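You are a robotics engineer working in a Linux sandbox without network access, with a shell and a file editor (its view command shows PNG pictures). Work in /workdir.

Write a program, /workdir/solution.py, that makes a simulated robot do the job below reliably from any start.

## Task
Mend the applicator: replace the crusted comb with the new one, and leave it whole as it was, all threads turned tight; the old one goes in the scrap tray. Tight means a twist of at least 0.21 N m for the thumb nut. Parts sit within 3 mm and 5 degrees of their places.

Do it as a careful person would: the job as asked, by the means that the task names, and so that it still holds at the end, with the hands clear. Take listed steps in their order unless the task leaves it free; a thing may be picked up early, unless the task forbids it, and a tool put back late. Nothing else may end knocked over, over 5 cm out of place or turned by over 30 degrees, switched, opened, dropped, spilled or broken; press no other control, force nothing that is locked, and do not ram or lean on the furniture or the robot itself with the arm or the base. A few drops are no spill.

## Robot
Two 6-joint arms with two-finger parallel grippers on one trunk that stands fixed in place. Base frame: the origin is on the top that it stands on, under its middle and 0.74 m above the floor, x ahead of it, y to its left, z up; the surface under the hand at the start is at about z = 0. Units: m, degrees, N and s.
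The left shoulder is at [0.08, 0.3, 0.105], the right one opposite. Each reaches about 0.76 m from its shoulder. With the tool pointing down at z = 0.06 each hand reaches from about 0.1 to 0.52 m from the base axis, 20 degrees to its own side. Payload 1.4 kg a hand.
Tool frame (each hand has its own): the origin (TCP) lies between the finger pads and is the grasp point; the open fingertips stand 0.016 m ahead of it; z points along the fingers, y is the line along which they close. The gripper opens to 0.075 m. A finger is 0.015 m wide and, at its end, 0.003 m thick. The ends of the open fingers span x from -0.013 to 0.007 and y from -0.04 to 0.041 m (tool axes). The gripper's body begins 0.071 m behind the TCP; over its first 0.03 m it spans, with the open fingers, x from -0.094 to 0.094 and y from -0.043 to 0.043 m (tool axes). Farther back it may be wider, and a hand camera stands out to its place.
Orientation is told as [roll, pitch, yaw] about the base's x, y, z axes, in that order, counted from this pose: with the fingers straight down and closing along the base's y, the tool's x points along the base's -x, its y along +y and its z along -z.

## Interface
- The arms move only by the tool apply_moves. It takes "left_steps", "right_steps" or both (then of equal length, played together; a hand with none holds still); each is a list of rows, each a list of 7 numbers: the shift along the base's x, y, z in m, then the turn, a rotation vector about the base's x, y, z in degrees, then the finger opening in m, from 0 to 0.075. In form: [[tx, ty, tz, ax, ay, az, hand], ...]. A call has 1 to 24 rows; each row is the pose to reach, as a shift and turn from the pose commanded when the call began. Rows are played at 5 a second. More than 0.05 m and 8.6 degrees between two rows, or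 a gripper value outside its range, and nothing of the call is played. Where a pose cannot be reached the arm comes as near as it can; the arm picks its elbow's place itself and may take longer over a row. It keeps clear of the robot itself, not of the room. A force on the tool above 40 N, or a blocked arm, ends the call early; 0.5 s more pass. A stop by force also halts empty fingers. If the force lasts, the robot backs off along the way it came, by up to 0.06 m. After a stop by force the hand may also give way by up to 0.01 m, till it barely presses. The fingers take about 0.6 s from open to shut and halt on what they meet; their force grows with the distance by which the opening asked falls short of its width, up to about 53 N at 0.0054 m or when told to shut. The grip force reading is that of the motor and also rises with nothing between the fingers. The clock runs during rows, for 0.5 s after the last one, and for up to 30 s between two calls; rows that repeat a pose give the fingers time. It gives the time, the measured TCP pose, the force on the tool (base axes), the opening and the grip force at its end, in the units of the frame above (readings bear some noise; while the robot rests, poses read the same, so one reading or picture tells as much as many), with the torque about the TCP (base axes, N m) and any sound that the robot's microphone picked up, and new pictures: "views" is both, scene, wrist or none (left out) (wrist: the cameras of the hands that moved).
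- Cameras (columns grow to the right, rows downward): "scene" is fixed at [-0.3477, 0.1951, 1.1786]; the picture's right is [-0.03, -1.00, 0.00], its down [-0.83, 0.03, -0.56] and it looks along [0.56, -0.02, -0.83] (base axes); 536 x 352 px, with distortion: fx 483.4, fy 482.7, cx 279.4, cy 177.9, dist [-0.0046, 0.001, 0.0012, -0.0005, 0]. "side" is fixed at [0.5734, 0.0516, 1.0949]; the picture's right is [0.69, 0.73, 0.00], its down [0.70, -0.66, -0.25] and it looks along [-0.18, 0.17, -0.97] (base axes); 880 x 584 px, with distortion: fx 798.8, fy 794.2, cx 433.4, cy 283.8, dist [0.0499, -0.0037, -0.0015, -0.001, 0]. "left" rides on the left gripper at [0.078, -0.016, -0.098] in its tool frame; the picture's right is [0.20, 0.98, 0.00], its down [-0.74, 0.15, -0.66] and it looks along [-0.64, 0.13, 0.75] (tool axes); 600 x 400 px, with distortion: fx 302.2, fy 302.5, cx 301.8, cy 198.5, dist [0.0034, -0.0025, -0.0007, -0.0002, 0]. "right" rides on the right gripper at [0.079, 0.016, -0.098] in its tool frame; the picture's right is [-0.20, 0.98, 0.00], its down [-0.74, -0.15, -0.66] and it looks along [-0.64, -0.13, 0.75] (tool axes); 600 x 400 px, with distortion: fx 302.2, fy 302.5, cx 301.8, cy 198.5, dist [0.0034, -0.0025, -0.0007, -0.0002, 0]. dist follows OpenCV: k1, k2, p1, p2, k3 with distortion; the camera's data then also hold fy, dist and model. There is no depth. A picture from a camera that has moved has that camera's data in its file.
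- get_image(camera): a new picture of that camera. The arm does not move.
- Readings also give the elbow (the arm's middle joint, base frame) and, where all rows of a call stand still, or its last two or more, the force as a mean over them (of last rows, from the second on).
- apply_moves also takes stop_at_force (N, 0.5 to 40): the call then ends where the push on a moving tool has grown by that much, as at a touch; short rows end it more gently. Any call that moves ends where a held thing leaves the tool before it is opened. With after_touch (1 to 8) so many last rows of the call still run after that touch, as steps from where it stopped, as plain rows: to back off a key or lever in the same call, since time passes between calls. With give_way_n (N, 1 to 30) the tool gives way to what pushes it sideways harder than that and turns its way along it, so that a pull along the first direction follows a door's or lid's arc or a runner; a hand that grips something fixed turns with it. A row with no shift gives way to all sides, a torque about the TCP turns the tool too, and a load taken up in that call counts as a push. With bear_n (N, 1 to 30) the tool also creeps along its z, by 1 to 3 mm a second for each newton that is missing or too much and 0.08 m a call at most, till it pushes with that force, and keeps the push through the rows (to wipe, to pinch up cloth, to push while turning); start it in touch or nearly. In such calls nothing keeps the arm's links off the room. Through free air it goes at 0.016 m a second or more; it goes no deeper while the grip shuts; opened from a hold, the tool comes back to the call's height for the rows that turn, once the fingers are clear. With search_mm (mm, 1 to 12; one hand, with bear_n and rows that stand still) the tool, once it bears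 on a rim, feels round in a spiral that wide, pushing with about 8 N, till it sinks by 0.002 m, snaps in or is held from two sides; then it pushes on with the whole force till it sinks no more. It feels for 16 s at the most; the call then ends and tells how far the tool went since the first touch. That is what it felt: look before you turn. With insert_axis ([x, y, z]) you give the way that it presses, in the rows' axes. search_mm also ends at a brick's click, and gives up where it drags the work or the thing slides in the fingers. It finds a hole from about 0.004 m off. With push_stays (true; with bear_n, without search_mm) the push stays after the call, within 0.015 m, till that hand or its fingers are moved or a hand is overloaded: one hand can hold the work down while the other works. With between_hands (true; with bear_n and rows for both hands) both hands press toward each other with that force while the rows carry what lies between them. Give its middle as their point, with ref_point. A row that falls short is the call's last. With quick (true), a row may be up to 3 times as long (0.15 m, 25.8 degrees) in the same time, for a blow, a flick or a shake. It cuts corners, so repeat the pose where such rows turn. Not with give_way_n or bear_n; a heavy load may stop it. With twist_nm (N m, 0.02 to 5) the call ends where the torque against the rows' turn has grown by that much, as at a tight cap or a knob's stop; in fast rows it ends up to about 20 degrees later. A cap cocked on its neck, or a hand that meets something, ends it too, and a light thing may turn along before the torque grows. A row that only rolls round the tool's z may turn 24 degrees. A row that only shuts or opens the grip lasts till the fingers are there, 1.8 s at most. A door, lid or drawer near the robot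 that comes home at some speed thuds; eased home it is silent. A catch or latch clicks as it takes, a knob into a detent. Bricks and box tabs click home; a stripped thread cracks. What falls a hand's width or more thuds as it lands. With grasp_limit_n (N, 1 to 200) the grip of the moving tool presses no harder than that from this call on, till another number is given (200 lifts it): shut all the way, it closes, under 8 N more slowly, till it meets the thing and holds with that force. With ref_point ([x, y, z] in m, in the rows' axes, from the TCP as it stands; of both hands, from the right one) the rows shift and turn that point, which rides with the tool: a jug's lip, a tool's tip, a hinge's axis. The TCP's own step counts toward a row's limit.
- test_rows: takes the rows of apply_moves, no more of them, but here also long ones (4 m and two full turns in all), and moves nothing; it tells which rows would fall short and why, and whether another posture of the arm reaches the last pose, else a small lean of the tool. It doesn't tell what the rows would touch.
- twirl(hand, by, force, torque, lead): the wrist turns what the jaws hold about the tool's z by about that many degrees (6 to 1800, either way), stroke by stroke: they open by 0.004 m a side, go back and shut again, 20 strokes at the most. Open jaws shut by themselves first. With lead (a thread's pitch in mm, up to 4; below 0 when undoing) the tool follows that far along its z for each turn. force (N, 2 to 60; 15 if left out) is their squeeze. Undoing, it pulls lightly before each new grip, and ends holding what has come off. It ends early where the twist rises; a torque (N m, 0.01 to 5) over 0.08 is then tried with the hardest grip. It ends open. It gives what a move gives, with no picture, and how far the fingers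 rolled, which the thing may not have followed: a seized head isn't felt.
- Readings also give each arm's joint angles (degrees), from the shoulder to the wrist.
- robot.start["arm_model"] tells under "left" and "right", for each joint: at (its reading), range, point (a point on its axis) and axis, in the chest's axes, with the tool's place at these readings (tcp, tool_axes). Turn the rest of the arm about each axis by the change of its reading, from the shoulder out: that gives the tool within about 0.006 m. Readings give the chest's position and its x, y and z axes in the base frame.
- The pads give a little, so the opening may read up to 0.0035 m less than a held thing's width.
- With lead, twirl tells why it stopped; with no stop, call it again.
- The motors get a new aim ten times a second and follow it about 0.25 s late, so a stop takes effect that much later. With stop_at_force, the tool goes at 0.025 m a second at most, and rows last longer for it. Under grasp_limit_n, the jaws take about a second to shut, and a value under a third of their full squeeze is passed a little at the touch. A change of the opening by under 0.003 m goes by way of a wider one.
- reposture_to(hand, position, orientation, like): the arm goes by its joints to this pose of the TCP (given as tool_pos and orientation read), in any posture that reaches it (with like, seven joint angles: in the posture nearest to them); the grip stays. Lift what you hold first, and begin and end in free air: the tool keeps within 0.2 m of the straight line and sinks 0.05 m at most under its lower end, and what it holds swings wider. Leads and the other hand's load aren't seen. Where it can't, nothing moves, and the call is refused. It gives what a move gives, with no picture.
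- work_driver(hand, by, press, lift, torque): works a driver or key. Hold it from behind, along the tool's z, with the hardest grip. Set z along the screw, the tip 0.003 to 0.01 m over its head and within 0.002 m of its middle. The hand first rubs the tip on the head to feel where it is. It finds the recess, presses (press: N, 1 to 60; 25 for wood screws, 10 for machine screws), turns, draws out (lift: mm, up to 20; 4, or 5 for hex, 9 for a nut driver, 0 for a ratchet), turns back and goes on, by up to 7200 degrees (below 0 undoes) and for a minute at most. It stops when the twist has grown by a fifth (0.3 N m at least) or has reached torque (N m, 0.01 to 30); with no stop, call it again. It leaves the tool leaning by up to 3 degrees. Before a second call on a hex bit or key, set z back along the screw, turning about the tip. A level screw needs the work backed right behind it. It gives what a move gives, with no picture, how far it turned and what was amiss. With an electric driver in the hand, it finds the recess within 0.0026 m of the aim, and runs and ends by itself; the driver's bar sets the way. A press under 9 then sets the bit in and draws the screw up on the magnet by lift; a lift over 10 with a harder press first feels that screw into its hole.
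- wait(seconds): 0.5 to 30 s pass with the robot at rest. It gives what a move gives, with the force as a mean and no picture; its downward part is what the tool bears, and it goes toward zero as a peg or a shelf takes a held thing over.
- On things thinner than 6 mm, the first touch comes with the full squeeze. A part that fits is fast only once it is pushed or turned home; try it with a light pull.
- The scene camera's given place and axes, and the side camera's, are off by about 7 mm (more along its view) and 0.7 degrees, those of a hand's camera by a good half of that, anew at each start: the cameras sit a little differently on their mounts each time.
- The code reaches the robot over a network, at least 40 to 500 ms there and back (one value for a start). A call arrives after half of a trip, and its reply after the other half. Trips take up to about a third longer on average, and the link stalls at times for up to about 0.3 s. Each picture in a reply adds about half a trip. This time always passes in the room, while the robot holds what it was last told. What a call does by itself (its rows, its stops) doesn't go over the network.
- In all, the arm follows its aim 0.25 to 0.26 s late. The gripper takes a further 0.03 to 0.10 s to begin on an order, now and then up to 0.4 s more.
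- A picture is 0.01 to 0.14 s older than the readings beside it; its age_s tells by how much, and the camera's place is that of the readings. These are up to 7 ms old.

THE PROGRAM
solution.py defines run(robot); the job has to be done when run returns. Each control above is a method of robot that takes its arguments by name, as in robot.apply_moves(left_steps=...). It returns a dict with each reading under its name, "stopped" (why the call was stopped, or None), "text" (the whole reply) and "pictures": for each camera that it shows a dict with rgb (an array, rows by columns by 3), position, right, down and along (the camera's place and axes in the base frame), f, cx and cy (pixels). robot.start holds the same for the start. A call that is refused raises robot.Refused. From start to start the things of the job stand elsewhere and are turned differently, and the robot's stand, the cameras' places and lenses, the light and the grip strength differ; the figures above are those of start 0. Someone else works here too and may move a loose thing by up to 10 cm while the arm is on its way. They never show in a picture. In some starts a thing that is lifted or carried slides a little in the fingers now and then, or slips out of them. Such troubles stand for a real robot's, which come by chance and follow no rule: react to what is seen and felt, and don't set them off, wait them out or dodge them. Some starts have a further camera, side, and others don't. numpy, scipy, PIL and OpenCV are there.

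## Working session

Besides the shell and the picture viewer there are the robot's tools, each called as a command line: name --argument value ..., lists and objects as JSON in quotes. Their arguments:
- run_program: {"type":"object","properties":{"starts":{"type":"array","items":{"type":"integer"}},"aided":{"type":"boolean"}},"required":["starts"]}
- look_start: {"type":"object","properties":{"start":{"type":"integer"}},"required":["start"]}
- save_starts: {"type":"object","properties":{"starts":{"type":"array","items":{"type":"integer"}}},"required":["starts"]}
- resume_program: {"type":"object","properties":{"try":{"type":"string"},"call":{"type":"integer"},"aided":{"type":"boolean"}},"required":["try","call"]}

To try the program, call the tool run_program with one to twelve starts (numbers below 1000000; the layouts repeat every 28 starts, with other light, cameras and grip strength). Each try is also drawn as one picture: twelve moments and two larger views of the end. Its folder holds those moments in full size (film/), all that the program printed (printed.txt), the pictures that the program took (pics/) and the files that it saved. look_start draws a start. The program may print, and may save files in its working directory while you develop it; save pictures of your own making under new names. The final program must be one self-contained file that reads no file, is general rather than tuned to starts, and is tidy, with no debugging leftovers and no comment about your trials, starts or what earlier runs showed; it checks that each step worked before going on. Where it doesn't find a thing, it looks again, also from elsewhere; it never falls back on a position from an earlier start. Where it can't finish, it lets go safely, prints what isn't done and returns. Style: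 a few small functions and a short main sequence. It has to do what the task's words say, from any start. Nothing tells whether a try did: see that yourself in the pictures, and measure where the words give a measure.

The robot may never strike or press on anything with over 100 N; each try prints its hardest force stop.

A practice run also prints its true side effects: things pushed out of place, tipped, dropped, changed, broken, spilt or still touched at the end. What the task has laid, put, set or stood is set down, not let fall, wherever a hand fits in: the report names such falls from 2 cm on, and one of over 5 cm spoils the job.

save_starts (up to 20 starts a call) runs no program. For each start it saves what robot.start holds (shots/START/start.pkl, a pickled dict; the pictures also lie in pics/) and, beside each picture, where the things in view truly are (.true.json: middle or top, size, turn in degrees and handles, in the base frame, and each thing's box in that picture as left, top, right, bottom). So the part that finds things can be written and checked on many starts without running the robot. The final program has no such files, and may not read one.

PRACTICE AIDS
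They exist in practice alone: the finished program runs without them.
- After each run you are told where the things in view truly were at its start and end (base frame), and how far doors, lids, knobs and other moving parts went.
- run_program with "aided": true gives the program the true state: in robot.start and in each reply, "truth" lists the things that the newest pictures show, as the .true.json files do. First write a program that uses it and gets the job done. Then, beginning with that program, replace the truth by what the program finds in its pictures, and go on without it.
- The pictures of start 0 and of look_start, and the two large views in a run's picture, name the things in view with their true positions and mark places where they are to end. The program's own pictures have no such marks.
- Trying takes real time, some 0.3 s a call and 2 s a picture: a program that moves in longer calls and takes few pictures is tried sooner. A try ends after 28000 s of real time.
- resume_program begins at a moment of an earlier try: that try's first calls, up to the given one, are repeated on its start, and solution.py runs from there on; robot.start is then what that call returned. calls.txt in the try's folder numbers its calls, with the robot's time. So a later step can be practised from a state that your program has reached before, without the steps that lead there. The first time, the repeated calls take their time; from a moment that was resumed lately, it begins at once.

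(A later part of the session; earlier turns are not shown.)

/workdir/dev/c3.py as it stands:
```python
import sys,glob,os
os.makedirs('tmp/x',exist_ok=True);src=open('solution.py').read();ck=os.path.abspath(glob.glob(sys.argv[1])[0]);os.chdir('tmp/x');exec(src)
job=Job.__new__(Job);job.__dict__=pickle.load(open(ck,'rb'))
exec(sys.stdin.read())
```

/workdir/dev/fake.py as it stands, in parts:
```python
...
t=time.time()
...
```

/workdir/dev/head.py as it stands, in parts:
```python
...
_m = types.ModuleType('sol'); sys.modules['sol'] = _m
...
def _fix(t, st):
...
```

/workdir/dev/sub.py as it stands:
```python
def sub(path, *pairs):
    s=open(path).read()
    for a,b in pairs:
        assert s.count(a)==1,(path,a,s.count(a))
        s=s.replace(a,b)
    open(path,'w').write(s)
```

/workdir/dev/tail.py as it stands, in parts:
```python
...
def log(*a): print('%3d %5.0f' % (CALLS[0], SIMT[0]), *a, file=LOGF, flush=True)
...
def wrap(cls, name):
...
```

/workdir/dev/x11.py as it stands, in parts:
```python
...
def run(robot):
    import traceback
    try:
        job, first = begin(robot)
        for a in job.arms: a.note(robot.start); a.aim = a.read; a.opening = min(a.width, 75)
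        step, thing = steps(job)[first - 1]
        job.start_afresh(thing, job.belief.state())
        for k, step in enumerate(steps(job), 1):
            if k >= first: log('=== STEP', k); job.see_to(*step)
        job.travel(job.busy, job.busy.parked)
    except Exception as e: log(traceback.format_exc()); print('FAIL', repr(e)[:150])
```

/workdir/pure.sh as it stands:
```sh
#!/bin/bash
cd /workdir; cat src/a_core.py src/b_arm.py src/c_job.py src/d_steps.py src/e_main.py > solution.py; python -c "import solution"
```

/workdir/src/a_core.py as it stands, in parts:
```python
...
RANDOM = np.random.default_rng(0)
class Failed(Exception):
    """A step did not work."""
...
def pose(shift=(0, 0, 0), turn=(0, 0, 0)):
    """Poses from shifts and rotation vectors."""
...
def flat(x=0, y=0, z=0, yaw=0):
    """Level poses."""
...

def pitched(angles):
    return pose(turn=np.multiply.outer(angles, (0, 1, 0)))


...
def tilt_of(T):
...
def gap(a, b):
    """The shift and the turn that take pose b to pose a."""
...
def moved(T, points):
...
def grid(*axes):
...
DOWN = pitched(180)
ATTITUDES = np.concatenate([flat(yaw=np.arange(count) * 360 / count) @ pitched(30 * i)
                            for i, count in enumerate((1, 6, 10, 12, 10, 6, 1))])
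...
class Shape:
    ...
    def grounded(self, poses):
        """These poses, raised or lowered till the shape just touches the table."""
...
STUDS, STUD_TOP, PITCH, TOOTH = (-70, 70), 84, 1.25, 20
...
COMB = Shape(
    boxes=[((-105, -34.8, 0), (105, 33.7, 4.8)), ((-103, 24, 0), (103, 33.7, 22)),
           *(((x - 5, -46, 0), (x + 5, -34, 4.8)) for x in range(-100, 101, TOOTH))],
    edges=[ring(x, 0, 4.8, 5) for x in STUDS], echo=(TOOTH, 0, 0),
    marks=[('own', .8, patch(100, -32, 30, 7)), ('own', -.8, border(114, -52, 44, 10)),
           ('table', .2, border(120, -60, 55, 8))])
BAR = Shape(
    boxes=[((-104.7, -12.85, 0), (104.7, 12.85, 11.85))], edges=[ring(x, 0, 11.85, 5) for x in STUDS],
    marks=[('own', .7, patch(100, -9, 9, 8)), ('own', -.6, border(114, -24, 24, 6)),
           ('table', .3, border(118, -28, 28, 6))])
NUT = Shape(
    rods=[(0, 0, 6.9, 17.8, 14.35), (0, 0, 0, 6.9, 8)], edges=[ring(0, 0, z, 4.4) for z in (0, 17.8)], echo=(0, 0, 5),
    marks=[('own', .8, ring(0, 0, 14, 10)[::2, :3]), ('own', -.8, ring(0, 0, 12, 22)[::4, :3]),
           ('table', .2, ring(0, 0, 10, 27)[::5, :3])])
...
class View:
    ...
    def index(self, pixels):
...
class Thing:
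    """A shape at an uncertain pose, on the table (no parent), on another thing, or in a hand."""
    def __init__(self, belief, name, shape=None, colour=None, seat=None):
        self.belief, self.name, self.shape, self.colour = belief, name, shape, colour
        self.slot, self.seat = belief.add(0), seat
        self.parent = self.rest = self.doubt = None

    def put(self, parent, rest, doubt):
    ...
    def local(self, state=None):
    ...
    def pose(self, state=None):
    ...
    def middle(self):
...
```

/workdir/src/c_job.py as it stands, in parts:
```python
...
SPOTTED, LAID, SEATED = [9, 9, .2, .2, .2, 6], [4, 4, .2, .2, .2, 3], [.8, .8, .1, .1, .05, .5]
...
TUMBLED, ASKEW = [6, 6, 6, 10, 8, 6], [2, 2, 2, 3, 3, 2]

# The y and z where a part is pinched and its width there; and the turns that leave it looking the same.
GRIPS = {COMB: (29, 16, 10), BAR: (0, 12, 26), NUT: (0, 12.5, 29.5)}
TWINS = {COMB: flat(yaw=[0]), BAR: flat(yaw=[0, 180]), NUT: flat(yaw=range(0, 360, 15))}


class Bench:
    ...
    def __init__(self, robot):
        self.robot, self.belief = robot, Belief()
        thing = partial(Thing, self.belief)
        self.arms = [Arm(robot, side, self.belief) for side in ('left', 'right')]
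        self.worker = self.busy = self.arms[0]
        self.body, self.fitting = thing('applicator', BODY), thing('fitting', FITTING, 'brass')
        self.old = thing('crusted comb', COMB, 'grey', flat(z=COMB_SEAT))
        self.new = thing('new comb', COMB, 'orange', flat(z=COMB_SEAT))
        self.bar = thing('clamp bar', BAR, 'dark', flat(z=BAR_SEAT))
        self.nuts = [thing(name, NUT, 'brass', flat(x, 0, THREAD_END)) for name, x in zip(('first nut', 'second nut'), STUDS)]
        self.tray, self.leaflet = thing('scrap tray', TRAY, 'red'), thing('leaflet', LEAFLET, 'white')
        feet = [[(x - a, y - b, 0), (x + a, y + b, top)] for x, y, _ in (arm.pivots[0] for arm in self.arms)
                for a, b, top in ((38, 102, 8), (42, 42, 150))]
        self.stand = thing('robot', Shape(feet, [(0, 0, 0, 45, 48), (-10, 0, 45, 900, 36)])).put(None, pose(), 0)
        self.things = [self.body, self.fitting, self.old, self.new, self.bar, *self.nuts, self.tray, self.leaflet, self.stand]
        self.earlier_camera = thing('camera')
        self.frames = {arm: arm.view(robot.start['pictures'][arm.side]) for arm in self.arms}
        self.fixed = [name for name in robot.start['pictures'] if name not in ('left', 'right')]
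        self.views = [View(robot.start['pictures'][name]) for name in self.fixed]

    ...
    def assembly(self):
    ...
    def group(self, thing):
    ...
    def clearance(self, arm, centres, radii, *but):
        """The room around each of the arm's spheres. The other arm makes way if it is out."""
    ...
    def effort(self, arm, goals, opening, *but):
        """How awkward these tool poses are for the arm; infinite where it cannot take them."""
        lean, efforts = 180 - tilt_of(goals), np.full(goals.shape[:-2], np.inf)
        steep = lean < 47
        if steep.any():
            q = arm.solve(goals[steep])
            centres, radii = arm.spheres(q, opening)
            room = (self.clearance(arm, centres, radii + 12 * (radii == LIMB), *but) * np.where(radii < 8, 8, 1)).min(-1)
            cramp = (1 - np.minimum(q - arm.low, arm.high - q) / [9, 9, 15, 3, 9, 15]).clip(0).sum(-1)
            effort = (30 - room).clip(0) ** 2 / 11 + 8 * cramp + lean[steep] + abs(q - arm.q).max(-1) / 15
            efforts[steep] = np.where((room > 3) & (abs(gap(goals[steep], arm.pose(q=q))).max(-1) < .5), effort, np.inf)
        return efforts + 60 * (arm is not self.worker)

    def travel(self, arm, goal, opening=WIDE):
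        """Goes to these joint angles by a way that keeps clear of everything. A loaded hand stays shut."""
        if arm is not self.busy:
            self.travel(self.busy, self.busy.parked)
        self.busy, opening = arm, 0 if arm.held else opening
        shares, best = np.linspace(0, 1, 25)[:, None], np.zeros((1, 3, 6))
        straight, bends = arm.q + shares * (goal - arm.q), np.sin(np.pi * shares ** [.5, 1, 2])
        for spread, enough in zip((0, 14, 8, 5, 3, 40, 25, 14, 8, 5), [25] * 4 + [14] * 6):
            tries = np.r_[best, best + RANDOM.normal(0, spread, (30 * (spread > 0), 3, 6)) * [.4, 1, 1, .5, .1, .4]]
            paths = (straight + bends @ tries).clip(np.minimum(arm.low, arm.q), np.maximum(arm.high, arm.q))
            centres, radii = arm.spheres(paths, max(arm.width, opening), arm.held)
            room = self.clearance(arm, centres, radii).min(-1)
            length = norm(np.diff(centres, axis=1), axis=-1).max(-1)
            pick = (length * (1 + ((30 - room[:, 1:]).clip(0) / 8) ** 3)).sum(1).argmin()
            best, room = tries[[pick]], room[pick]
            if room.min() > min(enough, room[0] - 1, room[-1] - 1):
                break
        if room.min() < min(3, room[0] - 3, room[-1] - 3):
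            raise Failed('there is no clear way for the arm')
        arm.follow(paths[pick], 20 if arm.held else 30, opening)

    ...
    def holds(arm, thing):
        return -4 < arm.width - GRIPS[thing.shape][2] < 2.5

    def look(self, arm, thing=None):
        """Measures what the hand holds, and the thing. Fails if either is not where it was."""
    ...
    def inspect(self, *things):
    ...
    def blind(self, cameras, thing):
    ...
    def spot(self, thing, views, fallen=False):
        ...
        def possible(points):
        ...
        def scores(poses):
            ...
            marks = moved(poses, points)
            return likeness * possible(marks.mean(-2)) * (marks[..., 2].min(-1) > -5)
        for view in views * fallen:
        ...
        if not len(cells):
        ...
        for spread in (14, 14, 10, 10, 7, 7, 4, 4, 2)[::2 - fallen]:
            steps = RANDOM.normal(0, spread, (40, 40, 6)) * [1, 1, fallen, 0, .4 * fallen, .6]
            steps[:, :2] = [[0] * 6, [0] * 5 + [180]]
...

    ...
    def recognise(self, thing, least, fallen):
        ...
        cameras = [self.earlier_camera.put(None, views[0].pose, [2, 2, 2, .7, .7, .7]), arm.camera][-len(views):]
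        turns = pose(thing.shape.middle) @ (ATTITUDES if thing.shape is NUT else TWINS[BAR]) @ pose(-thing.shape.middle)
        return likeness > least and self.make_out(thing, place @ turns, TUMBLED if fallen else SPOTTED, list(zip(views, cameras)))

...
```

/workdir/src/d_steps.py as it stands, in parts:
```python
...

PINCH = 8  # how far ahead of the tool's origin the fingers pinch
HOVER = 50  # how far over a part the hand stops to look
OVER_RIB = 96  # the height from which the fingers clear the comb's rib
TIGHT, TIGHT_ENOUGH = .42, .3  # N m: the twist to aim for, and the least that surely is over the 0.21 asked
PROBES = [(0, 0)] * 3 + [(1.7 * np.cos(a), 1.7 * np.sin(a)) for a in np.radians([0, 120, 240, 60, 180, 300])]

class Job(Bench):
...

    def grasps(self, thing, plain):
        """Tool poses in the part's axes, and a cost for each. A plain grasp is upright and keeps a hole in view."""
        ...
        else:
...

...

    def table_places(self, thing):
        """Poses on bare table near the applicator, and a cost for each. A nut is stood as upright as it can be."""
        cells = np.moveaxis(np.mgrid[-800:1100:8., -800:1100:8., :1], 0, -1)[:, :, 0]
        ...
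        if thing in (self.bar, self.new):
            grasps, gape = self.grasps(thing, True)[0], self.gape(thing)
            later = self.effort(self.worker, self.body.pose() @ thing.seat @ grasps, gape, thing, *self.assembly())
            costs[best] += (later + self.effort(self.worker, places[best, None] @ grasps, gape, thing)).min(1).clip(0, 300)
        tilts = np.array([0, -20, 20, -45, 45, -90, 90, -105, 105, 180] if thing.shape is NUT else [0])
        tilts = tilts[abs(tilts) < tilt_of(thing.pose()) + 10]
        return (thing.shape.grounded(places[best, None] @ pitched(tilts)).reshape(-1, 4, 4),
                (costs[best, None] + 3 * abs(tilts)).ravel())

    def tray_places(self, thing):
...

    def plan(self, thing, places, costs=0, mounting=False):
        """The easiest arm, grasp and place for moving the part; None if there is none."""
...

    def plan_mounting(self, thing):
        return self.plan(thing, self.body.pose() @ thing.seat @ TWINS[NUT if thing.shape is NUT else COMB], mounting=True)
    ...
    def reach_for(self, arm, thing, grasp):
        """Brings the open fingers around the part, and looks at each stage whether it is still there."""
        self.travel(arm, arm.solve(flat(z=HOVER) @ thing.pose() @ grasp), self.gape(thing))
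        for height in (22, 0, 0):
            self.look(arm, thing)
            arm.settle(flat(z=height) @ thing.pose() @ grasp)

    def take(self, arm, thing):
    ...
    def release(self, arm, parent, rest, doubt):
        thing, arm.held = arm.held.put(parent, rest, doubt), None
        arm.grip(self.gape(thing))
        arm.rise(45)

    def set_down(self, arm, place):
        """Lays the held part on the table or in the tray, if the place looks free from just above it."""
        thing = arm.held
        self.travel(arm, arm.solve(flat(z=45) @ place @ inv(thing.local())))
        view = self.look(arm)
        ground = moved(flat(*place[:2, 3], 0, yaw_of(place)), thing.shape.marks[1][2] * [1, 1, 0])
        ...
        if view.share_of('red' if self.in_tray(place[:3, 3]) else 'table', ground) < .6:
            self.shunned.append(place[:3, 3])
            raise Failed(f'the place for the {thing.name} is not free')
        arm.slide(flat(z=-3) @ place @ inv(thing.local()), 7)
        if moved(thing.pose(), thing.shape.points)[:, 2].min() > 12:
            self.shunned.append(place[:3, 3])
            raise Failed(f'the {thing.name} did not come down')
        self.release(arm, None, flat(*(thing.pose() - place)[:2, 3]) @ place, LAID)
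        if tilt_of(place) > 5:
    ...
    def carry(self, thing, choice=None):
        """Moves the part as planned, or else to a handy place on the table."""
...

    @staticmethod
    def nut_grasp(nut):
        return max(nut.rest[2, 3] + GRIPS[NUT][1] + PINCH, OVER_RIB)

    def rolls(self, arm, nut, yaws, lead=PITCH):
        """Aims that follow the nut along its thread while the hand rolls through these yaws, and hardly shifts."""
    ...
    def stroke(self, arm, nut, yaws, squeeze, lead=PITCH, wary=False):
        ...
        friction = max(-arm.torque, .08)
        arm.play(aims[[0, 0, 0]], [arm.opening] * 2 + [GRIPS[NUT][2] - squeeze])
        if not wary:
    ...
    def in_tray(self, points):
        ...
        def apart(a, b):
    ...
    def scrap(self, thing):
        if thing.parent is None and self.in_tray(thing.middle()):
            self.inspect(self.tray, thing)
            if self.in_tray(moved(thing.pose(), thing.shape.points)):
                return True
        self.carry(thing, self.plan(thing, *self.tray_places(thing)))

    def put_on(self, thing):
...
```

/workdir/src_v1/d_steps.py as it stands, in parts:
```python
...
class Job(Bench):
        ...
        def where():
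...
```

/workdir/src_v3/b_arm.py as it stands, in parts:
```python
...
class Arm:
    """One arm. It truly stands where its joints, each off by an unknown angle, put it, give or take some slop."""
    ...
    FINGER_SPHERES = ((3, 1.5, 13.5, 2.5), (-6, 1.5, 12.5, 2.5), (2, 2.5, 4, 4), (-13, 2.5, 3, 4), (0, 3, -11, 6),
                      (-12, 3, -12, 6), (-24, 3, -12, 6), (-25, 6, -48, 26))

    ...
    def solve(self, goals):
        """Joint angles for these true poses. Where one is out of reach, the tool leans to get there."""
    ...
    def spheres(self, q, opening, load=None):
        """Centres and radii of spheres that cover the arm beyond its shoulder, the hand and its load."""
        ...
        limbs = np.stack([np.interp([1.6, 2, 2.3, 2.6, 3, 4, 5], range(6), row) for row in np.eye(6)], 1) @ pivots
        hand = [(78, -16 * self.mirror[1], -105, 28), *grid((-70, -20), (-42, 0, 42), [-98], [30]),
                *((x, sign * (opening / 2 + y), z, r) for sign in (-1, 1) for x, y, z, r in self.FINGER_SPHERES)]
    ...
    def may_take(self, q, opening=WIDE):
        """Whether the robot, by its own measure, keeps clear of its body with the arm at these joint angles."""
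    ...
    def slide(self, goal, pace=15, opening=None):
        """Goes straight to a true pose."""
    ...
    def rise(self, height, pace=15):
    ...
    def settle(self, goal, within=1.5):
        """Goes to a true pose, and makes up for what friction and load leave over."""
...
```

View /workdir/tmp/m.png

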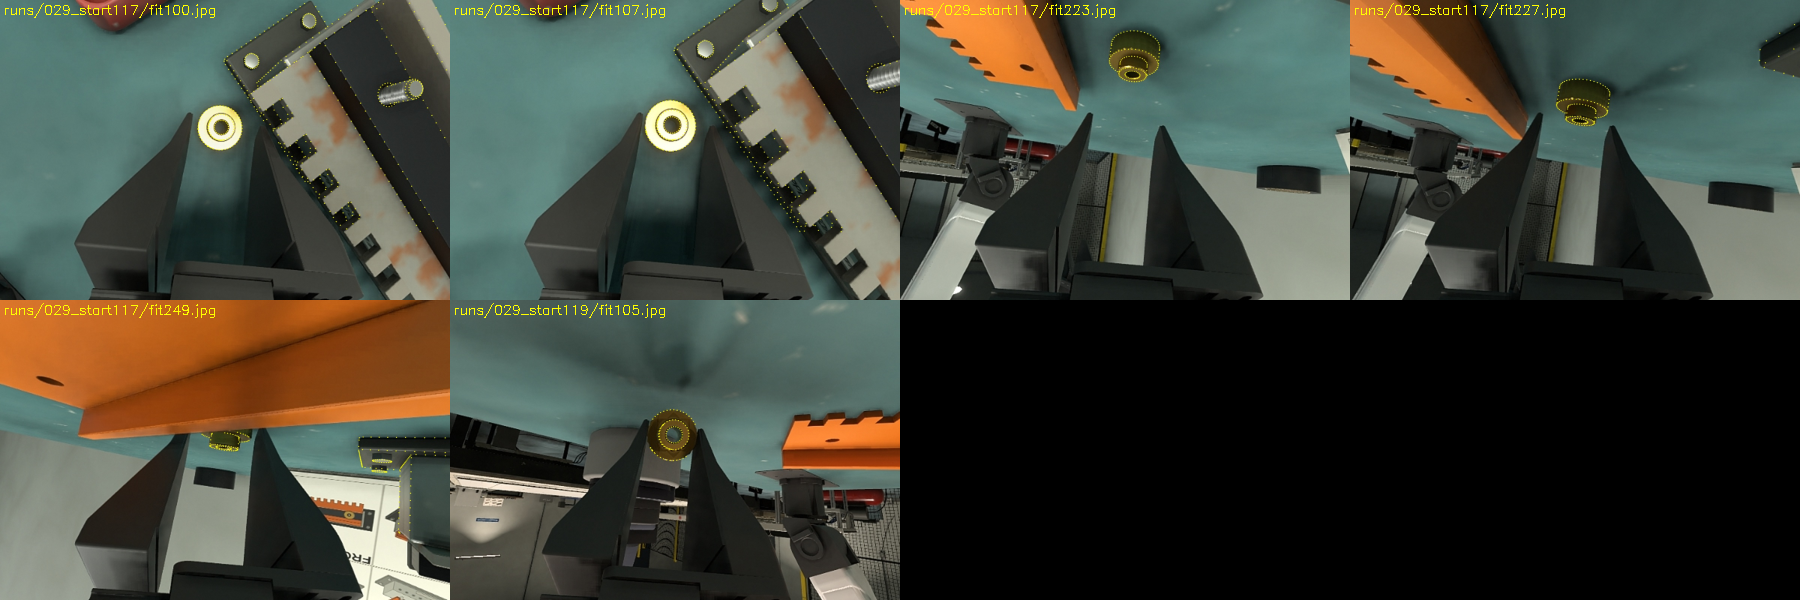

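```bash
cd /workdir && cp -r src src_v4 && python - <<'E'
exec(open('dev/sub.py').read())
sub('src/a_core.py',
("""def pitched(angles):
""","""def rolled(angles):
    return pose(turn=np.multiply.outer(angles, (1, 0, 0)))


def pitched(angles):
"""),
("""ATTITUDES = np""","""HALF_TURNS = pose(turn=[(0, 0, 0), (0, 0, 180), (0, 180, 0), (180, 0, 0)])
ATTITUDES = np"""),
("self.parent = self.rest = self.doubt = None","self.parent = self.rest = self.doubt = self.grip = None"))
sub('src/b_arm.py',
("(-12, 3, -12, 6), (-24, 3, -12, 6), (-25, 6, -48, 26))","(-12, 3, -12, 6), (-24, 3, -12, 6), (0, 8, -28, 7.5), (-4, 12, -48, 14), (-25, 6, -48, 26))"),
("(78, -16 * self.mirror[1], -105, 28)","(86, -16 * self.mirror[1], -100, 35)"))
sub('src/c_job.py',
("""# The y and z where a part is pinched and its width there; and the turns that leave it looking the same.
GRIPS = {COMB: (29, 16, 10), BAR: (0, 12, 26), NUT: (0, 12.5, 29.5)}
TWINS = {COMB: flat(yaw=[0]), BAR: flat(yaw=[0, 180]), NUT: flat(yaw=range(0, 360, 15))}
""",'''# The turns that leave a part the same, and those that only its edges tell apart.
TWINS = {COMB: HALF_TURNS[:1], BAR: pose(BAR.middle) @ HALF_TURNS @ pose(-BAR.middle), NUT: flat(yaw=range(0, 360, 15))}
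TUMBLES = {COMB: HALF_TURNS, BAR: rolled([0, 45, 90, -45]), NUT: ATTITUDES}


class Grip:
    """The tool poses that pinch a part at some spots, along their y, and a cost for each."""
    PINCH = 8  # how far ahead of the tool's origin the fingers pinch

    def __init__(self, spots, width, play, shifts=(0,), leans=(0,), shorts=(0,)):
        shift, lean, short, yaw = grid(shifts, leans, shorts, (0, 180)).T
        tools = flat(yaw=yaw) @ flat(-shift) @ pitched(lean) @ flat(z=self.PINCH + short) @ DOWN
        self.tools, self.costs = np.concatenate([spot @ tools for spot in spots]), np.tile(abs(shift - 5) / 2 + 7 * short, len(spots))
        self.width, self.play = width, play


# For mounting (upright, with a hole in view); for carrying; and for a tumbled part: by a tooth, an edge or the faces.
RIB, BAR_TOP, NUT_HEAD = flat(0, 29, 16), flat(z=12), flat(z=12.5)
GRIPS = {COMB: (Grip([RIB], 10, 14, [20]), Grip([RIB], 10, 14, range(-60, 61, 20), range(-32, 33, 8)),
                Grip(flat([0, -TOOTH, TOOTH], -43, 2.4) @ rolled(90), 10, 6, [0], range(-40, 91, 10), (5, 8))),
         BAR: (Grip([BAR_TOP], 26, 9, [20]), Grip([BAR_TOP], 26, 9, range(-60, 61, 20), range(-32, 33, 8)),
               Grip(flat(0, [8, -8], 6) @ rolled([-90, 90]), 12, 9, range(-60, 61, 20), range(-32, 33, 16))),
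         NUT: (Grip([NUT_HEAD], 29.5, 9), Grip([NUT_HEAD], 29.5, 9, [0], range(-180, 180, 10), (0, 4, 7)),
               Grip([pose(NUT.middle) @ rolled(90)], 18, 9, [0], (-90, 90), (0, 4, 7)))}
'''),
("""        self.tray, self.leaflet = thing(""","""        for nut in self.nuts:
            nut.grip = GRIPS[NUT][0]
        self.tray, self.leaflet = thing("""),
("steep = lean < 47","steep = lean < np.where(goals[..., 2, 3] < 60, 47, 66)"),
("""zip((0, 14, 8, 5, 3, 40, 25, 14, 8, 5), [25] * 4 + [14] * 6):""","""zip((0, 14, 8, 5, 3, 40, 25, 14, 8, 5), [25] * 4 + [14] * 6):"""),
("""            if room.min() > min(enough, room[0] - 1, room[-1] - 1):
""","""            if room.min() > min(enough, room[0] - 1, room[-1] - 1) and (spread < 5 or not arm.held):
"""),
("arm.width - GRIPS[thing.shape][2] < 2.5","arm.width - thing.grip.width < 2.5"),
("""likeness * possible(marks.mean(-2)) * (marks[..., 2].min(-1) > -5)""","""(likeness - tilt_of(poses) / 900) * possible(marks.mean(-2)) * (marks[..., 2].min(-1) > -5)"""),
("[1, 1, fallen, 0, .4 * fallen, .6]","[1, 1, fallen, fallen, .4 * fallen, .6]"),
("""        turns = pose(thing.shape.middle) @ (ATTITUDES if thing.shape is NUT else TWINS[BAR]) @ pose(-thing.shape.middle)
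""","""        middle = thing.shape.marks[0][2].mean(0)
        turns = pose(middle) @ (TUMBLES[thing.shape] if fallen else HALF_TURNS[:2]) @ pose(-middle)
"""))
s=open('src/d_steps.py').read()
a=s.index("    def grasps(self"); b=s.index("    def table_places")
s=s[:a]+"""    @staticmethod
    def gape(thing):
        return thing.grip.width + thing.grip.play * (1.5 if thing.doubt is LAID and thing.shape is not COMB else 1)

"""+s[b:]
a=s.index("    def plan(self"); b=s.index("    def plan_mounting")
s=s[:a]+'''    def choices(self, thing, places, costs, mounting):
        """The effort, arm, grasp and place for the easier ways of moving the part with its present grip."""
        grasps, twins, gape, choices = thing.grip.tools, TWINS[NUT if thing.shape is NUT else COMB], self.gape(thing), []
        goals = thing.pose() @ twins[:, None] @ grasps
        fuss = thing.grip.costs + RANDOM.uniform(0, 8 * self.mishaps, goals.shape[:2])
        for arm in [self.worker] if mounting else self.arms:
            taking = fuss + self.effort(arm, goals, gape, *self.group(thing)) + 60 * self.blind(goals @ arm.camera.local(), thing)
            for j in np.argsort(taking.min(0))[:40 * (len(places) > 0)]:
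                if taking[:, j].min() < min(map(itemgetter(0), choices), default=np.inf) + 50:
                    putting = costs + self.effort(arm, places @ grasps[j], gape, thing, *self.assembly() * mounting)
                    choices += zip(taking[:, j] + putting.min(), repeat(arm), twins @ grasps[j], places[putting.argmin()] @ inv(twins))
        return sorted((choice for choice in choices if choice[0] < np.inf), key=itemgetter(0))[:80]

    def plan(self, thing, places, costs=0, mounting=False):
        """Picks a grip for moving the part, and gives the easiest arm, grasp and place; None if there is none."""
        for grip in GRIPS[thing.shape][:1] if mounting else GRIPS[thing.shape][1:3 if thing.doubt is ASKEW else 2]:
            thing.grip = grip
            for _, arm, grasp, place in self.choices(thing, places, costs, mounting):
                tools = np.array([thing.pose() @ grasp, HOVER @ thing.pose() @ grasp @ BACK, place @ grasp])
                if all(arm.may_take(q, self.gape(thing)) for q in arm.solve(tools)):
                    return arm, grasp, place

'''+s[b:]
open('src/d_steps.py','w').write(s)
sub('src/d_steps.py',
("""PINCH = 8  # how far ahead of the tool's origin the fingers pinch
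HOVER = 50  # how far over a part the hand stops to look
""","""BACK, HOVER = flat(z=-22), flat(z=28)  # the way from a grasp: back along the fingers, then up
"""),
("""            grasps, gape = self.grasps(thing, True)[0], self.gape(thing)
""","""            grasps, gape = GRIPS[thing.shape][0].tools, GRIPS[thing.shape][0].width + 14
"""),
('''and a cost for each. A nut is stood as upright as it can be."""''','''and a cost for each. A tumbled part is righted in stages."""'''),
("""        tilts = np.array([0, -20, 20, -45, 45, -90, 90, -105, 105, 180] if thing.shape is NUT else [0])
        tilts = tilts[abs(tilts) < tilt_of(thing.pose()) + 10]
        return (thing.shape.grounded(places[best, None] @ pitched(tilts)).reshape(-1, 4, 4),
                (costs[best, None] + 3 * abs(tilts)).ravel())
""","""        tilts = STAGES[thing.shape][tilt_of(STAGES[thing.shape]) < tilt_of(thing.pose()) + 10]
        return thing.shape.grounded(places[best, None] @ tilts).reshape(-1, 4, 4), (costs[best, None] + 3 * tilt_of(tilts)).ravel()
"""),
("""PROBES = [""","""STAGES = {COMB: rolled([0, -20, -45, -70, -90, -105]), BAR: rolled([0, -45, 45]),
          NUT: pitched([0, -20, 20, -45, 45, -90, 90, -105, 105, 180])}
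PROBES = ["""),
("""arm.solve(flat(z=HOVER) @ thing.pose() @ grasp), self.gape(thing))
        for height in (22, 0, 0):
            self.look(arm, thing)
            arm.settle(flat(z=height) @ thing.pose() @ grasp)
""","""arm.solve(HOVER @ thing.pose() @ grasp @ BACK), self.gape(thing))
        for tool in (grasp @ BACK, grasp, grasp):
            self.look(arm, thing)
            arm.settle(thing.pose() @ tool)
"""),
("""        arm.grip(self.gape(thing))
        arm.rise(45)
""","""        arm.grip(self.gape(thing))
        arm.slide(arm.pose() @ BACK)
        arm.slide(HOVER @ arm.pose())
"""),
("""        thing = arm.held
        self.travel(arm, arm.solve(flat(z=45)""","""        thing = arm.held
        self.shunned.append(place[:3, 3])
        self.travel(arm, arm.solve(flat(z=45)"""),
("""            self.shunned.append(place[:3, 3])
            raise Failed(f'the place for""","""            raise Failed(f'the place for"""),
(""".min() > 12:
            self.shunned.append(place[:3, 3])
            raise Failed(f'the {thing.name} did not come down')
""",""".min() > 12 + 3 * self.mishaps:
            raise Failed(f'the {thing.name} did not come down')
        self.shunned.pop()
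"""),
("nut.rest[2, 3] + GRIPS[NUT][1] + PINCH","(nut.rest @ NUT_HEAD)[2, 3] + Grip.PINCH"),
("[GRIPS[NUT][2] - squeeze]","[nut.grip.width - squeeze]"),
("""        if thing.parent is None and self.in_tray(thing.middle()):
            self.inspect(self.tray, thing)
            if self.in_tray(moved(thing.pose(), thing.shape.points)):
                return True
        self.carry(thing, self.plan(thing, *self.tray_places(thing)))
""","""        choice = self.plan(thing, *self.tray_places(thing))
        if choice or not self.in_tray(moved(thing.pose(), thing.shape.points)):
            self.carry(thing, choice)
        if self.in_tray(thing.middle()):
            self.inspect(self.tray, thing)
        return self.in_tray(moved(thing.pose(), thing.shape.points))
"""))
E
cat dev/fakes.sh; sed -n 1,30p dev/f2.py; cat >> dev/head.py <<'E'
Grip.__module__ = 'sol'; _m.Grip = Grip
def _fix2(t, st):
    _fix(t, st)
    if 'grip' not in st: t.grip = GRIPS[t.shape][0] if t.shape in GRIPS else None
Thing.__setstate__ = _fix2
E
```

```text
for s in "$@"; do python dev/fake.py $s 2>&1 | tail -1 | cut -c1-100 | tr '\n' ' '; echo "start $s: set_downs $(grep -c '> set_down' tmp/fake$s/log.txt) right $(grep -c '[0-9] r ' tmp/fake$s/log.txt) $(grep FAILED tmp/fake$s/log.txt | head -2 | tr '\n' ';')"; done
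exec(open('/workdir/dev/f0.py').read())
def data(name):
    for d,n,jd,thing,view,cam,tr in map(pickle.loads,pickle.load(open('/workdir/tmp/'+name,'rb'))):
        job=Job.__new__(Job);job.__dict__=jd;yield d,n,job,thing,view,cam,tr
def px(view,p):return view.pixels(moved(inv(view.pose),np.atleast_2d(p)))
def evaluate(name,only=''):
    import collections
    R=collections.defaultdict(lambda:([],[],[]));tiles=[]
    for d,n,job,thing,view,cam,(c,tilt) in data(name):
        if only not in thing.name or d=='021_start1' or n>520 and 'comb' in thing.name:continue
        l,T=job.spot(thing,[view],True);u=px(view,c)[0];vis=view.open[view.index(u)]>0 and not job.hidden(c[None],view.pose[:3,3],thing)[0]
        k=(thing.name[-4:],cam in('left','right'));dist=norm(c-view.pose[:3,3])
        ok=T is not None and norm(px(view,moved(T,thing.shape.middle[None]))[0]-u)*dist/view.focal[0]<(20 if thing.shape is NUT else 35)+dist/50
        R[k][0 if ok else 1 if vis else 2].append(int(100*l))
        if not ok and l>.45 or vis and not ok:
            im=view.picture['rgb'][...,::-1].copy()
            if T is not None:
                for w in px(view,moved(T,thing.shape.points[::3])):cv2.circle(im,tuple(w.astype(int).tolist()),1,(255,0,255),-1)
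            cv2.circle(im,tuple(u.astype(int).tolist()),14,(0,255,255),2);im=cv2.resize(im,(330,220),interpolation=cv2.INTER_AREA);cv2.putText(im,f'{d[9:]} {n} {thing.name[-4:]} {l:.2f}',(3,14),0,.5,(0,255,255),1);tiles.append((-l,im))
    for k,v in sorted(R.items()):print(k,'\n  true',sorted(v[0]),'\n  missed',sorted(v[1]),'\n  absent',sorted(v[2]))
    tiles=[t[1] for t in sorted(tiles,key=lambda t:t[0])][:20];tiles+=[np.zeros((220,330,3),np.uint8)]*(-len(tiles)%4)
    if tiles:cv2.imwrite('/workdir/tmp/false.png',np.vstack([np.hstack(tiles[i:i+4]) for i in range(0,len(tiles),4)]))
if sys.argv[1:]:evaluate(*sys.argv[1:])
```

```bash
cd /workdir && python - <<'E'
exec(open('dev/sub.py').read())
sub('src/c_job.py',("-43, 2.4) @ rolled(90), 10, 6, [0], range(-40, 91, 10), (5, 8))","-43, 2.4) @ rolled(90) @ flat(yaw=90), 10, 6, [0], range(-90, 41, 10), (5, 8))"))
E
./build.sh dev/x11.py $(ls $PWD/runs/029_start118/ck05*); python dev/c3.py 'runs/029_start118/ck05*' <<'E'
Arm.may_take=lambda *a:True
t=job.new
for roll in (166.2,-90,-45):
    t.put(None,COMB.grounded(flat(339,-27,0,179)@rolled(roll)),ASKEW)
    t0=time.time();c=job.plan(t,*job.table_places(t))
    if c:
        arm,g,p=c;print(roll,arm.side,t.grip.play,'tool',(t.pose()@g)[:3,3],180-tilt_of(t.pose()@g),'xz',(t.pose()@g)[2,0],'place',p[:3,3],tilt_of(p),180-tilt_of(p@g),g[:3,3],time.time()-t0)
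    else:print(roll,None)
t=job.bar
for roll in (90,-90):
    t.put(None,BAR.grounded(flat(339,-27,0,179)@rolled(roll)),ASKEW)
    t0=time.time();c=job.plan(t,*job.table_places(t))
    if c:
        arm,g,p=c;print(roll,arm.side,t.grip.width,'tool',(t.pose()@g)[:3,3],180-tilt_of(t.pose()@g),'place',p[:3,3],tilt_of(p),180-tilt_of(p@g),time.time()-t0)
    else:print(roll,None)
E
```

```text
166.2 None
-90 left 6 tool [319.  -29.1  89.7] 0.0 xz -1.2246467991473535e-16 place [324.6 -54.2  23.8] 45.000000000000014 45.0 [ 20.  -56.    2.4] 6.505815505981445
-45 left 6 tool [359.5   2.5  68.9] 4.999999999999773 xz -0.08715574274765808 place [ 251.1 -111.7   11.5] 20.000000000000032 30.0 [-20.  -53.   10.8] 4.258972644805908
90 None
-90 None
```

```bash
cd /workdir && python dev/c3.py 'runs/029_start118/ck05*' <<'E'
Arm.may_take=lambda *a:True
arm=job.worker
print(arm.low,arm.high)
for t,roll in ((job.bar,90),(job.new,166.2)):
    t.put(None,t.shape.grounded(flat(339,-27,0,179)@rolled(roll)),ASKEW);t.grip=GRIPS[t.shape][2]
    goals=t.pose()@t.grip.tools
    e=job.effort(arm,goals,job.gape(t),t)
    P,c=job.table_places(t)
    print(len(P),np.isfinite(e).sum())
    for j in np.where(180-tilt_of(goals)<47)[0][:12]:
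        q=arm.solve(goals[j]);cs,r=arm.spheres(q,job.gape(t));cl=job.clearance(arm,cs,r,t)
        pe=job.effort(arm,P@t.grip.tools[j],job.gape(t),t)
        print(j,round(180-tilt_of(goals[j])),e[j].round(),cl.min().round(1),r[cl.argmin()],abs(gap(goals[j],arm.pose(q=q))).max().round(1),np.unique(tilt_of(P[np.isfinite(pe)]).round(),return_counts=True))
    t.put(None,flat(130,550),LAID)
E
```

```text
[-145.  -85.   28.  -86.    5. -112.] [170. 115. 165.  86. 175. 112.]
450 26
0 32 inf 9.1 2.5 25.2 (array([], dtype=float64), array([], dtype=int64))
1 32 38.0 12.1 2.5 0.0 (array([], dtype=float64), array([], dtype=int64))
2 16 inf 11.1 2.5 17.0 (array([], dtype=float64), array([], dtype=int64))
3 16 22.0 12.2 2.5 0.0 (array([], dtype=float64), array([], dtype=int64))
4 0 inf 12.6 2.5 7.1 (array([45.]), array([43]))
5 0 inf -2.6 30.0 0.0 (array([45.]), array([33]))
6 16 30.0 12.4 2.5 0.0 (array([], dtype=float64), array([], dtype=int64))
7 16 inf -17.5 30.0 8.6 (array([], dtype=float64), array([], dtype=int64))
8 32 48.0 11.4 2.5 0.0 (array([], dtype=float64), array([], dtype=int64))
9 32 inf -27.0 30.0 19.6 (array([], dtype=float64), array([], dtype=int64))
10 32 inf 8.9 2.5 27.8 (array([], dtype=float64), array([], dtype=int64))
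11 32 38.0 12.1 2.5 0.0 (array([], dtype=float64), array([], dtype=int64))
900 0
0 14 inf -2.6 2.5 9.1 (array([], dtype=float64), array([], dtype=int64))
2 14 inf 0.3 2.5 9.4 (array([], dtype=float64), array([], dtype=int64))
4 24 inf -2.5 2.5 15.7 (array([105.]), array([41]))
6 24 inf 0.3 2.5 16.1 (array([105.]), array([41]))
8 34 inf -4.2 2.5 24.0 (array([105.]), array([54]))
10 34 inf -1.8 2.5 24.5 (array([105.]), array([54]))
12 44 inf -6.2 2.5 32.8 (array([ 90., 105.]), array([45, 55]))
14 44 inf -4.0 2.5 33.3 (array([ 90., 105.]), array([45, 55]))
56 14 inf -0.5 2.5 9.0 (array([], dtype=float64), array([], dtype=int64))
58 14 inf 2.3 2.5 9.3 (array([], dtype=float64), array([], dtype=int64))
60 24 inf -1.7 2.5 15.5 (array([105.]), array([42]))
62 24 inf 1.0 2.5 15.6 (array([105.]), array([42]))
```

```bash
cd /workdir && python - <<'E'
exec(open('dev/sub.py').read())
sub('src/c_job.py',("-43, 2.4) @ rolled(90) @ flat(yaw=90), 10, 6, [0], range(-90, 41, 10), (5, 8))","-43.5, -1) @ rolled(90) @ flat(yaw=90), 10, 6, [0], range(-80, 81, 10), [5])"))
sub('src/d_steps.py',("BAR: rolled([0, -45, 45])","BAR: rolled([0, -45, 45, -55, 55])"),
("""            arm.settle(thing.pose() @ tool)
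""","""            arm.settle(thing.pose() @ tool)
        if thing.grip is GRIPS[COMB][2]:
            arm.rise(-4)
"""))
E
./build.sh dev/x11.py $(ls $PWD/runs/029_start118/ck05*); sed -i "s/            if k >= first: log('=== STEP', k); job.see_to(\*step)/            if k == first: log('=== STEP', k); job.see_to(*step)/; s/step, thing = steps(job)\[first - 1\]/step, thing = steps(job)[first - 1]; CALLS[0] = 0/" dev/x11.py; cat >> dev/x11.py <<'E'
@wrap(Job, 'free_hand')
def _(old, s):
    if s.mishaps > 3 or CALLS[0] > 400: raise RuntimeError('enough')
    return old(s)
E
./build.sh dev/x11.py $(ls $PWD/runs/029_start118/ck05*); sed -n 578,582p runs/029_start118/calls.txt
```

```text
578 948.2 s apply_moves
579 949.3 s apply_moves
580 950.1 s apply_moves
581 950.3 s test_rows
582 954.6 s apply_moves
```

resume_program --try "029_start118" --call 580

```text
start 118: the program ran to its end; ended at 1209 s after 164 calls; force stops 0; side effects: none; picture: runs/030_start118/film.png
truly, at the start (base frame, m): new comb middle [0.186, -0.055, 0.011], turned 131.0 degrees; clamp bar middle [0.32, 0.2, 0.066], turned -90.0 degrees; thumb nut middle [0.32, 0.27, 0.081], turned -90.0 degrees; thumb nut middle [0.32, 0.13, 0.081], turned -90.0 degrees; crusted comb middle [0.314, 0.2, 0.066], turned -90.0 degrees; comb scrap top [0.305, 0.52, 0.004], turned -90.0 degrees; applicator leaflet middle [0.602, 0.14, 0.133], turned -108.0 degrees; scrap tray middle [0.305, 0.52, 0.015], turned -90.0 degrees; duct tape middle [0.67, -0.3, 0.024], turned -90.0 degrees
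truly, at the end (base frame, m): new comb middle [0.321, -0.14, 0.04], turned 23.0 degrees; clamp bar middle [0.132, 0.549, 0.006], turned -73.0 degrees; thumb nut middle [0.436, 0.289, 0.009], turned 9.0 degrees; thumb nut middle [0.192, 0.116, 0.009], turned 8.0 degrees; crusted comb middle [0.312, 0.524, 0.015], turned 90.0 degrees; comb scrap top [0.305, 0.52, 0.004], turned -90.0 degrees; scrap tray middle [0.305, 0.52, 0.015], turned -90.0 degrees; duct tape middle [0.67, -0.3, 0.024], turned -90.0 degrees; applicator leaflet middle [0.603, 0.14, 0.133], turned -108.0 degrees
FAIL RuntimeError('enough')
```

```bash
cd /workdir && cat > l3.sh <<'E'
#!/bin/bash
# l3.sh run from to width
awk -v a=$2 -v b=$3 '$1+0>=a && $1+0<=b' /workdir/runs/$1/log.txt | sed 's/np.float..//g; s/array//g; s/  */ /g; s/^ //; s/\[ /[/g; s/ \]/]/g; s/,//g; s/<f / /; s/<f</</' | cut -d' ' -f1,3- | grep -v "fingers 1\|^[0-9]* >\|settle\|FAILED take_off\|FAILED put_on\|FAILED scrap\|FAILED find_again\| TEST \|SHARE\|fit applicator\|travel<recog\|travel<survey\|free_hand [0-9]" | cut -c1-${4:-140}
E
chmod +x l3.sh; ./l3.sh 030_start118 0 164 150
```

```text
3 SPOT ('new comb' 1 (0.54) ([325.9 -19.4 8.4 12.9 3.  174.5]))
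7 SPOT ('new comb' 1 (0.27) ([334.8 185.  68.2 5.2 8.2 54.8]))
7 SPOT ('new comb' 1 (0.86) ([290.7 -36.1 20.8 14.6 13.6 4.]))
7 SPOT ('new comb' 1 (0.89) ([333.9 -18.6 7.8 15.3 4.2 177.7]))
10 SPOT ('new comb' 1 (0.91) ([336.1 -30.8 -5.2 -9.6 -0.7 1.2]))
17 SPOT ('new comb' 2 (0.89) ([330.8 -24.6 -1.  -2.4 2.7 178.7]))
17 FIND_AGAIN ('new comb' ([337.6 -24.7 5.9]) 'tilt' (168.0) 2 [])
17 === STEP 5
21 l travel<travel<reach_for 19 at [242.1 448.3 225.1] err [2.3 0.7 0.4 -0.2 -0.4 0.3] F [1.0 -0.9 0.8] Mz 0.08 w 75.1 0.0 j [85.8 92.2 -68.] 
22 r travel<reach_for 16 at [355.2 -84.1 70.7] err [-1.1 -1.2 3.3 -0.3 -0.2 0.3] F [0.4 -0.4 1.7] Mz 0.08 w 15.7 0.0 j [45.8 63. -54.9] 
23 fit new comb 1 n 356 merit 184 share 0.78 change [2.9 -2. -4. -0. -1.2 -0.4] local [338.9 -23.4 18.4 -2.4 -178.5 -20.7] off [-0.1 -0.1 -0.2 -2.6 -0
27 fit new comb 1 n 320 merit 160 share 0.77 change [0.5 -0.2 -0.8 0. 0.1 0.] local [339. -23.7 18.7 -2.5 -178.7 -20.6] off [-0.1 0.1 -0.1 -3.3 -0.1 3
34 fit new comb 1 n 283 merit 147 share 0.79 change [-2.4 1.4 1.7 -0.2 0.1 -0.4] local [338. -21. 18.6 -1.8 -178.6 -20.5] off [-0.1 0. -0.1 -3.2 -0.1 
41 r slide<rise<reach_for 1 at [360. -70.1 23.9] err [0.2 0.2 4. -0.1 -0. -0.] F [-1.0 -3.8 9.3] Mz 0.02 w 16.0 0.1 j [37.6 62.8 -59.7] 
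42 r grip<take 1 at [357.1 -68.9 22.5] err [-2.7 1.3 2.7 0.1 0.7 0.3] F [0.4 -2.3 9.4] Mz -0.03 w 0.0 38.3 j [38. 62.3 -59.8] 
42 !! FAILED take the fingers missed the new comb
48 SPOT ('new comb' 1 (0.98) ([335.6 -21.9 -7.2 1.3 0.8 -179.]))
54 SPOT ('new comb' 2 (0.86) ([331.7 -10.7 0.4 0.2 -0.4 -2.3]))
54 FIND_AGAIN ('new comb' ([335.8 -15.2 5.]) 'tilt' (168.0) 2 [])
58 l travel<travel<reach_for 19 at [241.4 448.6 221.4] err [2.5 0.4 -3.2 -0.3 0.1 -0.1] F [-1.0 -2.7 -3.4] Mz 0.05 w 75.1 0.1 j [85.4 92.3 -68.3] 
59 r travel<reach_for 16 at [300.1 -72.7 51.9] err [-15. -5.7 -17.7 -1.8 3.9 -0.1] F [3.0 3.7 1.3] Mz -0.05 w 16.5 0.0 j [50. 72.4 -46.6] 
60 fit new comb 1 n 323 merit 171 share 0.79 change [1.7 -5. -0.9 -1.1 -2. -1.8] local [337.7 -13.1 17. -0.1 -177.8 -21.5] off [-0.1 -0.1 -0.2 -2.9 -1
67 fit new comb 1 n 288 merit 147 share 0.77 change [-1. 0.1 0. -0.1 -0.1 -0.1] local [337.8 -12.3 17.2 0.2 -177.7 -21.7] off [-0.1 -0.1 -0.2 -3. -1.5
74 fit new comb 1 n 278 merit 139 share 0.76 change [0.1 -0.5 0.1 0. 0.1 -0.] local [338.1 -12.3 17.1 0.3 -177.8 -21.6] off [-0.1 -0.1 -0.2 -3. -1.5 3
81 r slide<rise<reach_for 1 at [316.1 -60.6 19.7] err [-0.3 0.3 3.9 0.2 0.1 0.] F [-1.0 -0.7 8.0] Mz 0.02 w 16.1 0.0 j [42.8 72.2 -54.1] 
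82 r grip<take 1 at [319.4 -59.2 19.2] err [3. 1.8 3.3 0.6 -0.9 0.2] F [-1.8 -0.8 5.7] Mz -0.04 w 9.3 50.4 j [41.6 72.5 -54.2] 
83 r slide<take 7 at [326.7 -58.3 52.1] err [7.2 0.9 -12.1 -0.4 -1.1 0.5] F [-1.5 -1.0 -4.2] Mz 0.05 w 9.3 49.9 j [48.7 73.3 -55.1] 
84 fit new comb 1 n 279 merit 135 share 0.76 change [-1.3 -1.3 0.8 -0.1 0.2 -0.1] local [-43. -20.4 21.9 121.5 -121.4 -11.2] off [-0.1 -0.1 -0.2 -3. -
85 r travel<set_down 24 at [334.3 -144.8 121.8] err [10.6 3.6 -9.4 -1.7 -1.8 3.6] F [4.3 -2.0 -1.5] Mz 0.05 w 9.3 49.8 j [86.9 37.7 44.2] 
86 fit new comb 1 n 279 merit 142 share 0.77 change [-0.3 -0. 0.2 0.1 0.2 -0.] local [-43.3 -20.4 22.1 121.5 -121.4 -11.4] off [-0.1 -0.1 -0.2 -3. -1.
87 r slide<set_down 7 at [336.2 -143.3 90.7] err [12.7 5.5 7.2 0. 1.1 1.9] F [-5.7 0.4 5.4] Mz -0.06 w 9.3 49.9 j [86.4 34.3 42.6] 
88 r grip<release<set_down 1 at [336.1 -142.9 90.3] err [12.6 5.9 6.8 0.4 0.9 2.1] F [-4.3 0.4 4.6] Mz -0.01 w 18.6 0.5 j [86.6 34. 41.9] 
89 r slide<release<set_down 2 at [351.1 -153.4 91.] err [7.5 7.3 -8.2 -0.2 0.9 2.1] F [-1.6 0.7 -0.8] Mz -0.02 w 15.8 0.4 j [87.5 38.3 41.1] {'right h
89 !! FAILED set_down the arm fell short
95 SPOT ('new comb' 1 (0.63) ([382.4 -142.1 25.2 24.6 3.  130.9]))
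101 SPOT ('new comb' 2 (0.63) ([326.4 -165.2 5.8 -5.4 -4.  23.6]))
105 SPOT ('new comb' 1 (0.21) ([266.4 5.6 2.6 8.4 1.1 119.7]))
105 SPOT ('new comb' 1 0 False)
105 SPOT ('new comb' 1 (0.6) ([325.2 -136.3 -5.6 0.7 -1.2 22.6]))
108 SPOT ('new comb' 1 (0.72) ([250.1 -196.3 29.8 28.8 1.8 85.3]))
114 SPOT ('new comb' 2 (0.5) ([313.7 -177.7 17.6 11.6 -22.5 -152.5]))
118 SPOT ('new comb' 1 (0.7) ([387.4 -143.9 23.6 10.1 -4.4 121.4]))
118 SPOT ('new comb' 1 0 False)
118 SPOT ('new comb' 1 (0.6) ([313.8 -117.3 4.7 0.1 0.9 22.7]))
121 SPOT ('new comb' 1 (0.82) ([320.2 -156.1 27.6 -9.3 -8.1 25.3]))
127 SPOT ('new comb' 2 (0.74) ([326.  -169.6 17.5 3.1 -22.4 -160.6]))
127 FIND_AGAIN ('new comb' ([325.1 -174.5 41.]) 'tilt' (154.0) 2 [])
131 l travel<travel<reach_for 19 at [240.8 444.6 227.5] err [1.9 -1.4 -0.1 0.1 -0. 0.1] F [2.5 -0.6 1.8] Mz 0.04 w 75.1 0.0 j [85.9 92.9 -67.5] 
132 r travel<reach_for 18 at [328.6 -229.4 124.2] err [0.8 -0.4 1.4 -0.6 -0.8 0.7] F [-1.5 -0.2 1.6] Mz 0.06 w 15.9 0.2 j [86.1 55.6 55.2] 
133 fit new comb 1 n 315 merit -2 share 0.30 change [-21. -6.2 13.3 -2.3 -7. -15.1] local [323.3 -165.1 47.5 -32.6 167.9 -41.3] off [-0.1 0.3 0.3 3.5 
133 !! FAILED reach_for the new comb is not where it was
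139 SPOT ('new comb' 1 (0.69) ([317.4 -158.  29.2 1.9 -17.3 -158.9]))
145 SPOT ('new comb' 2 (0.64) ([321.  -150.1 37.2 25.2 -95.1 -127.5]))
149 SPOT ('new comb' 1 (0.2) ([330.5 322.9 69.2 3.1 -1.  -88.]))
149 SPOT ('new comb' 1 0 False)
149 SPOT ('new comb' 1 (0.6) ([315.  -117.7 -2.6 -1.3 -1.2 22.4]))
152 SPOT ('new comb' 1 (0.77) ([319.  -151.9 27.8 -17.2 -6.5 26.5]))
158 SPOT ('new comb' 2 (0.78) ([318.9 -151.  31.3 -8.9 -11.  29.1]))
158 FIND_AGAIN ('new comb' ([321.  -157.9 47.3]) 'tilt' (142.0) 2 [])
162 l travel<travel<reach_for 18 at [239.5 447.3 224.6] err [0.5 0.9 -1.6 -0.2 0.3 0.1] F [3.8 -0.1 3.5] Mz 0.06 w 75.1 0.0 j [85.9 92.5 -68.3] 
163 r travel<reach_for 16 at [353.1 -194.1 135.6] err [-0.3 -1.2 0.3 -0.5 -0.3 0.3] F [-1.2 0.0 -0.1] Mz 0.07 w 16.1 0.0 j [86.2 51.8 45.5] 
164 fit new comb 1 n 340 merit -44 share 0.19 change [-15.6 5.2 11.3 -2.4 -7.2 4.] local [315.6 -147.8 51.3 -30.9 152.4 -54.9] off [0.1 0.2 0.2 1.8 -1
164 !! FAILED reach_for the new comb is not where it was
164 Traceback (most recent call last):
File line 1405 in run
if == first: log('=== STEP' k); job.see_to(*step)
~~~~~~~~~~^^^^^^^
File line 1222 in see_to
self.free_hand()
~~~~~~~~~~~~~~^^
File line 1287 in <lambda>
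old getattr(cls name); setattr(cls name lambda *a **k: f(old *a **k))
~^^^^^^^^^^^^^^
File line 1410 in _
if > 3 or CALLS[0] > 400: raise RuntimeError('enough')
^^^^^^^^^^^^^^^^^^^^^^^^^^^^
RuntimeError:
```

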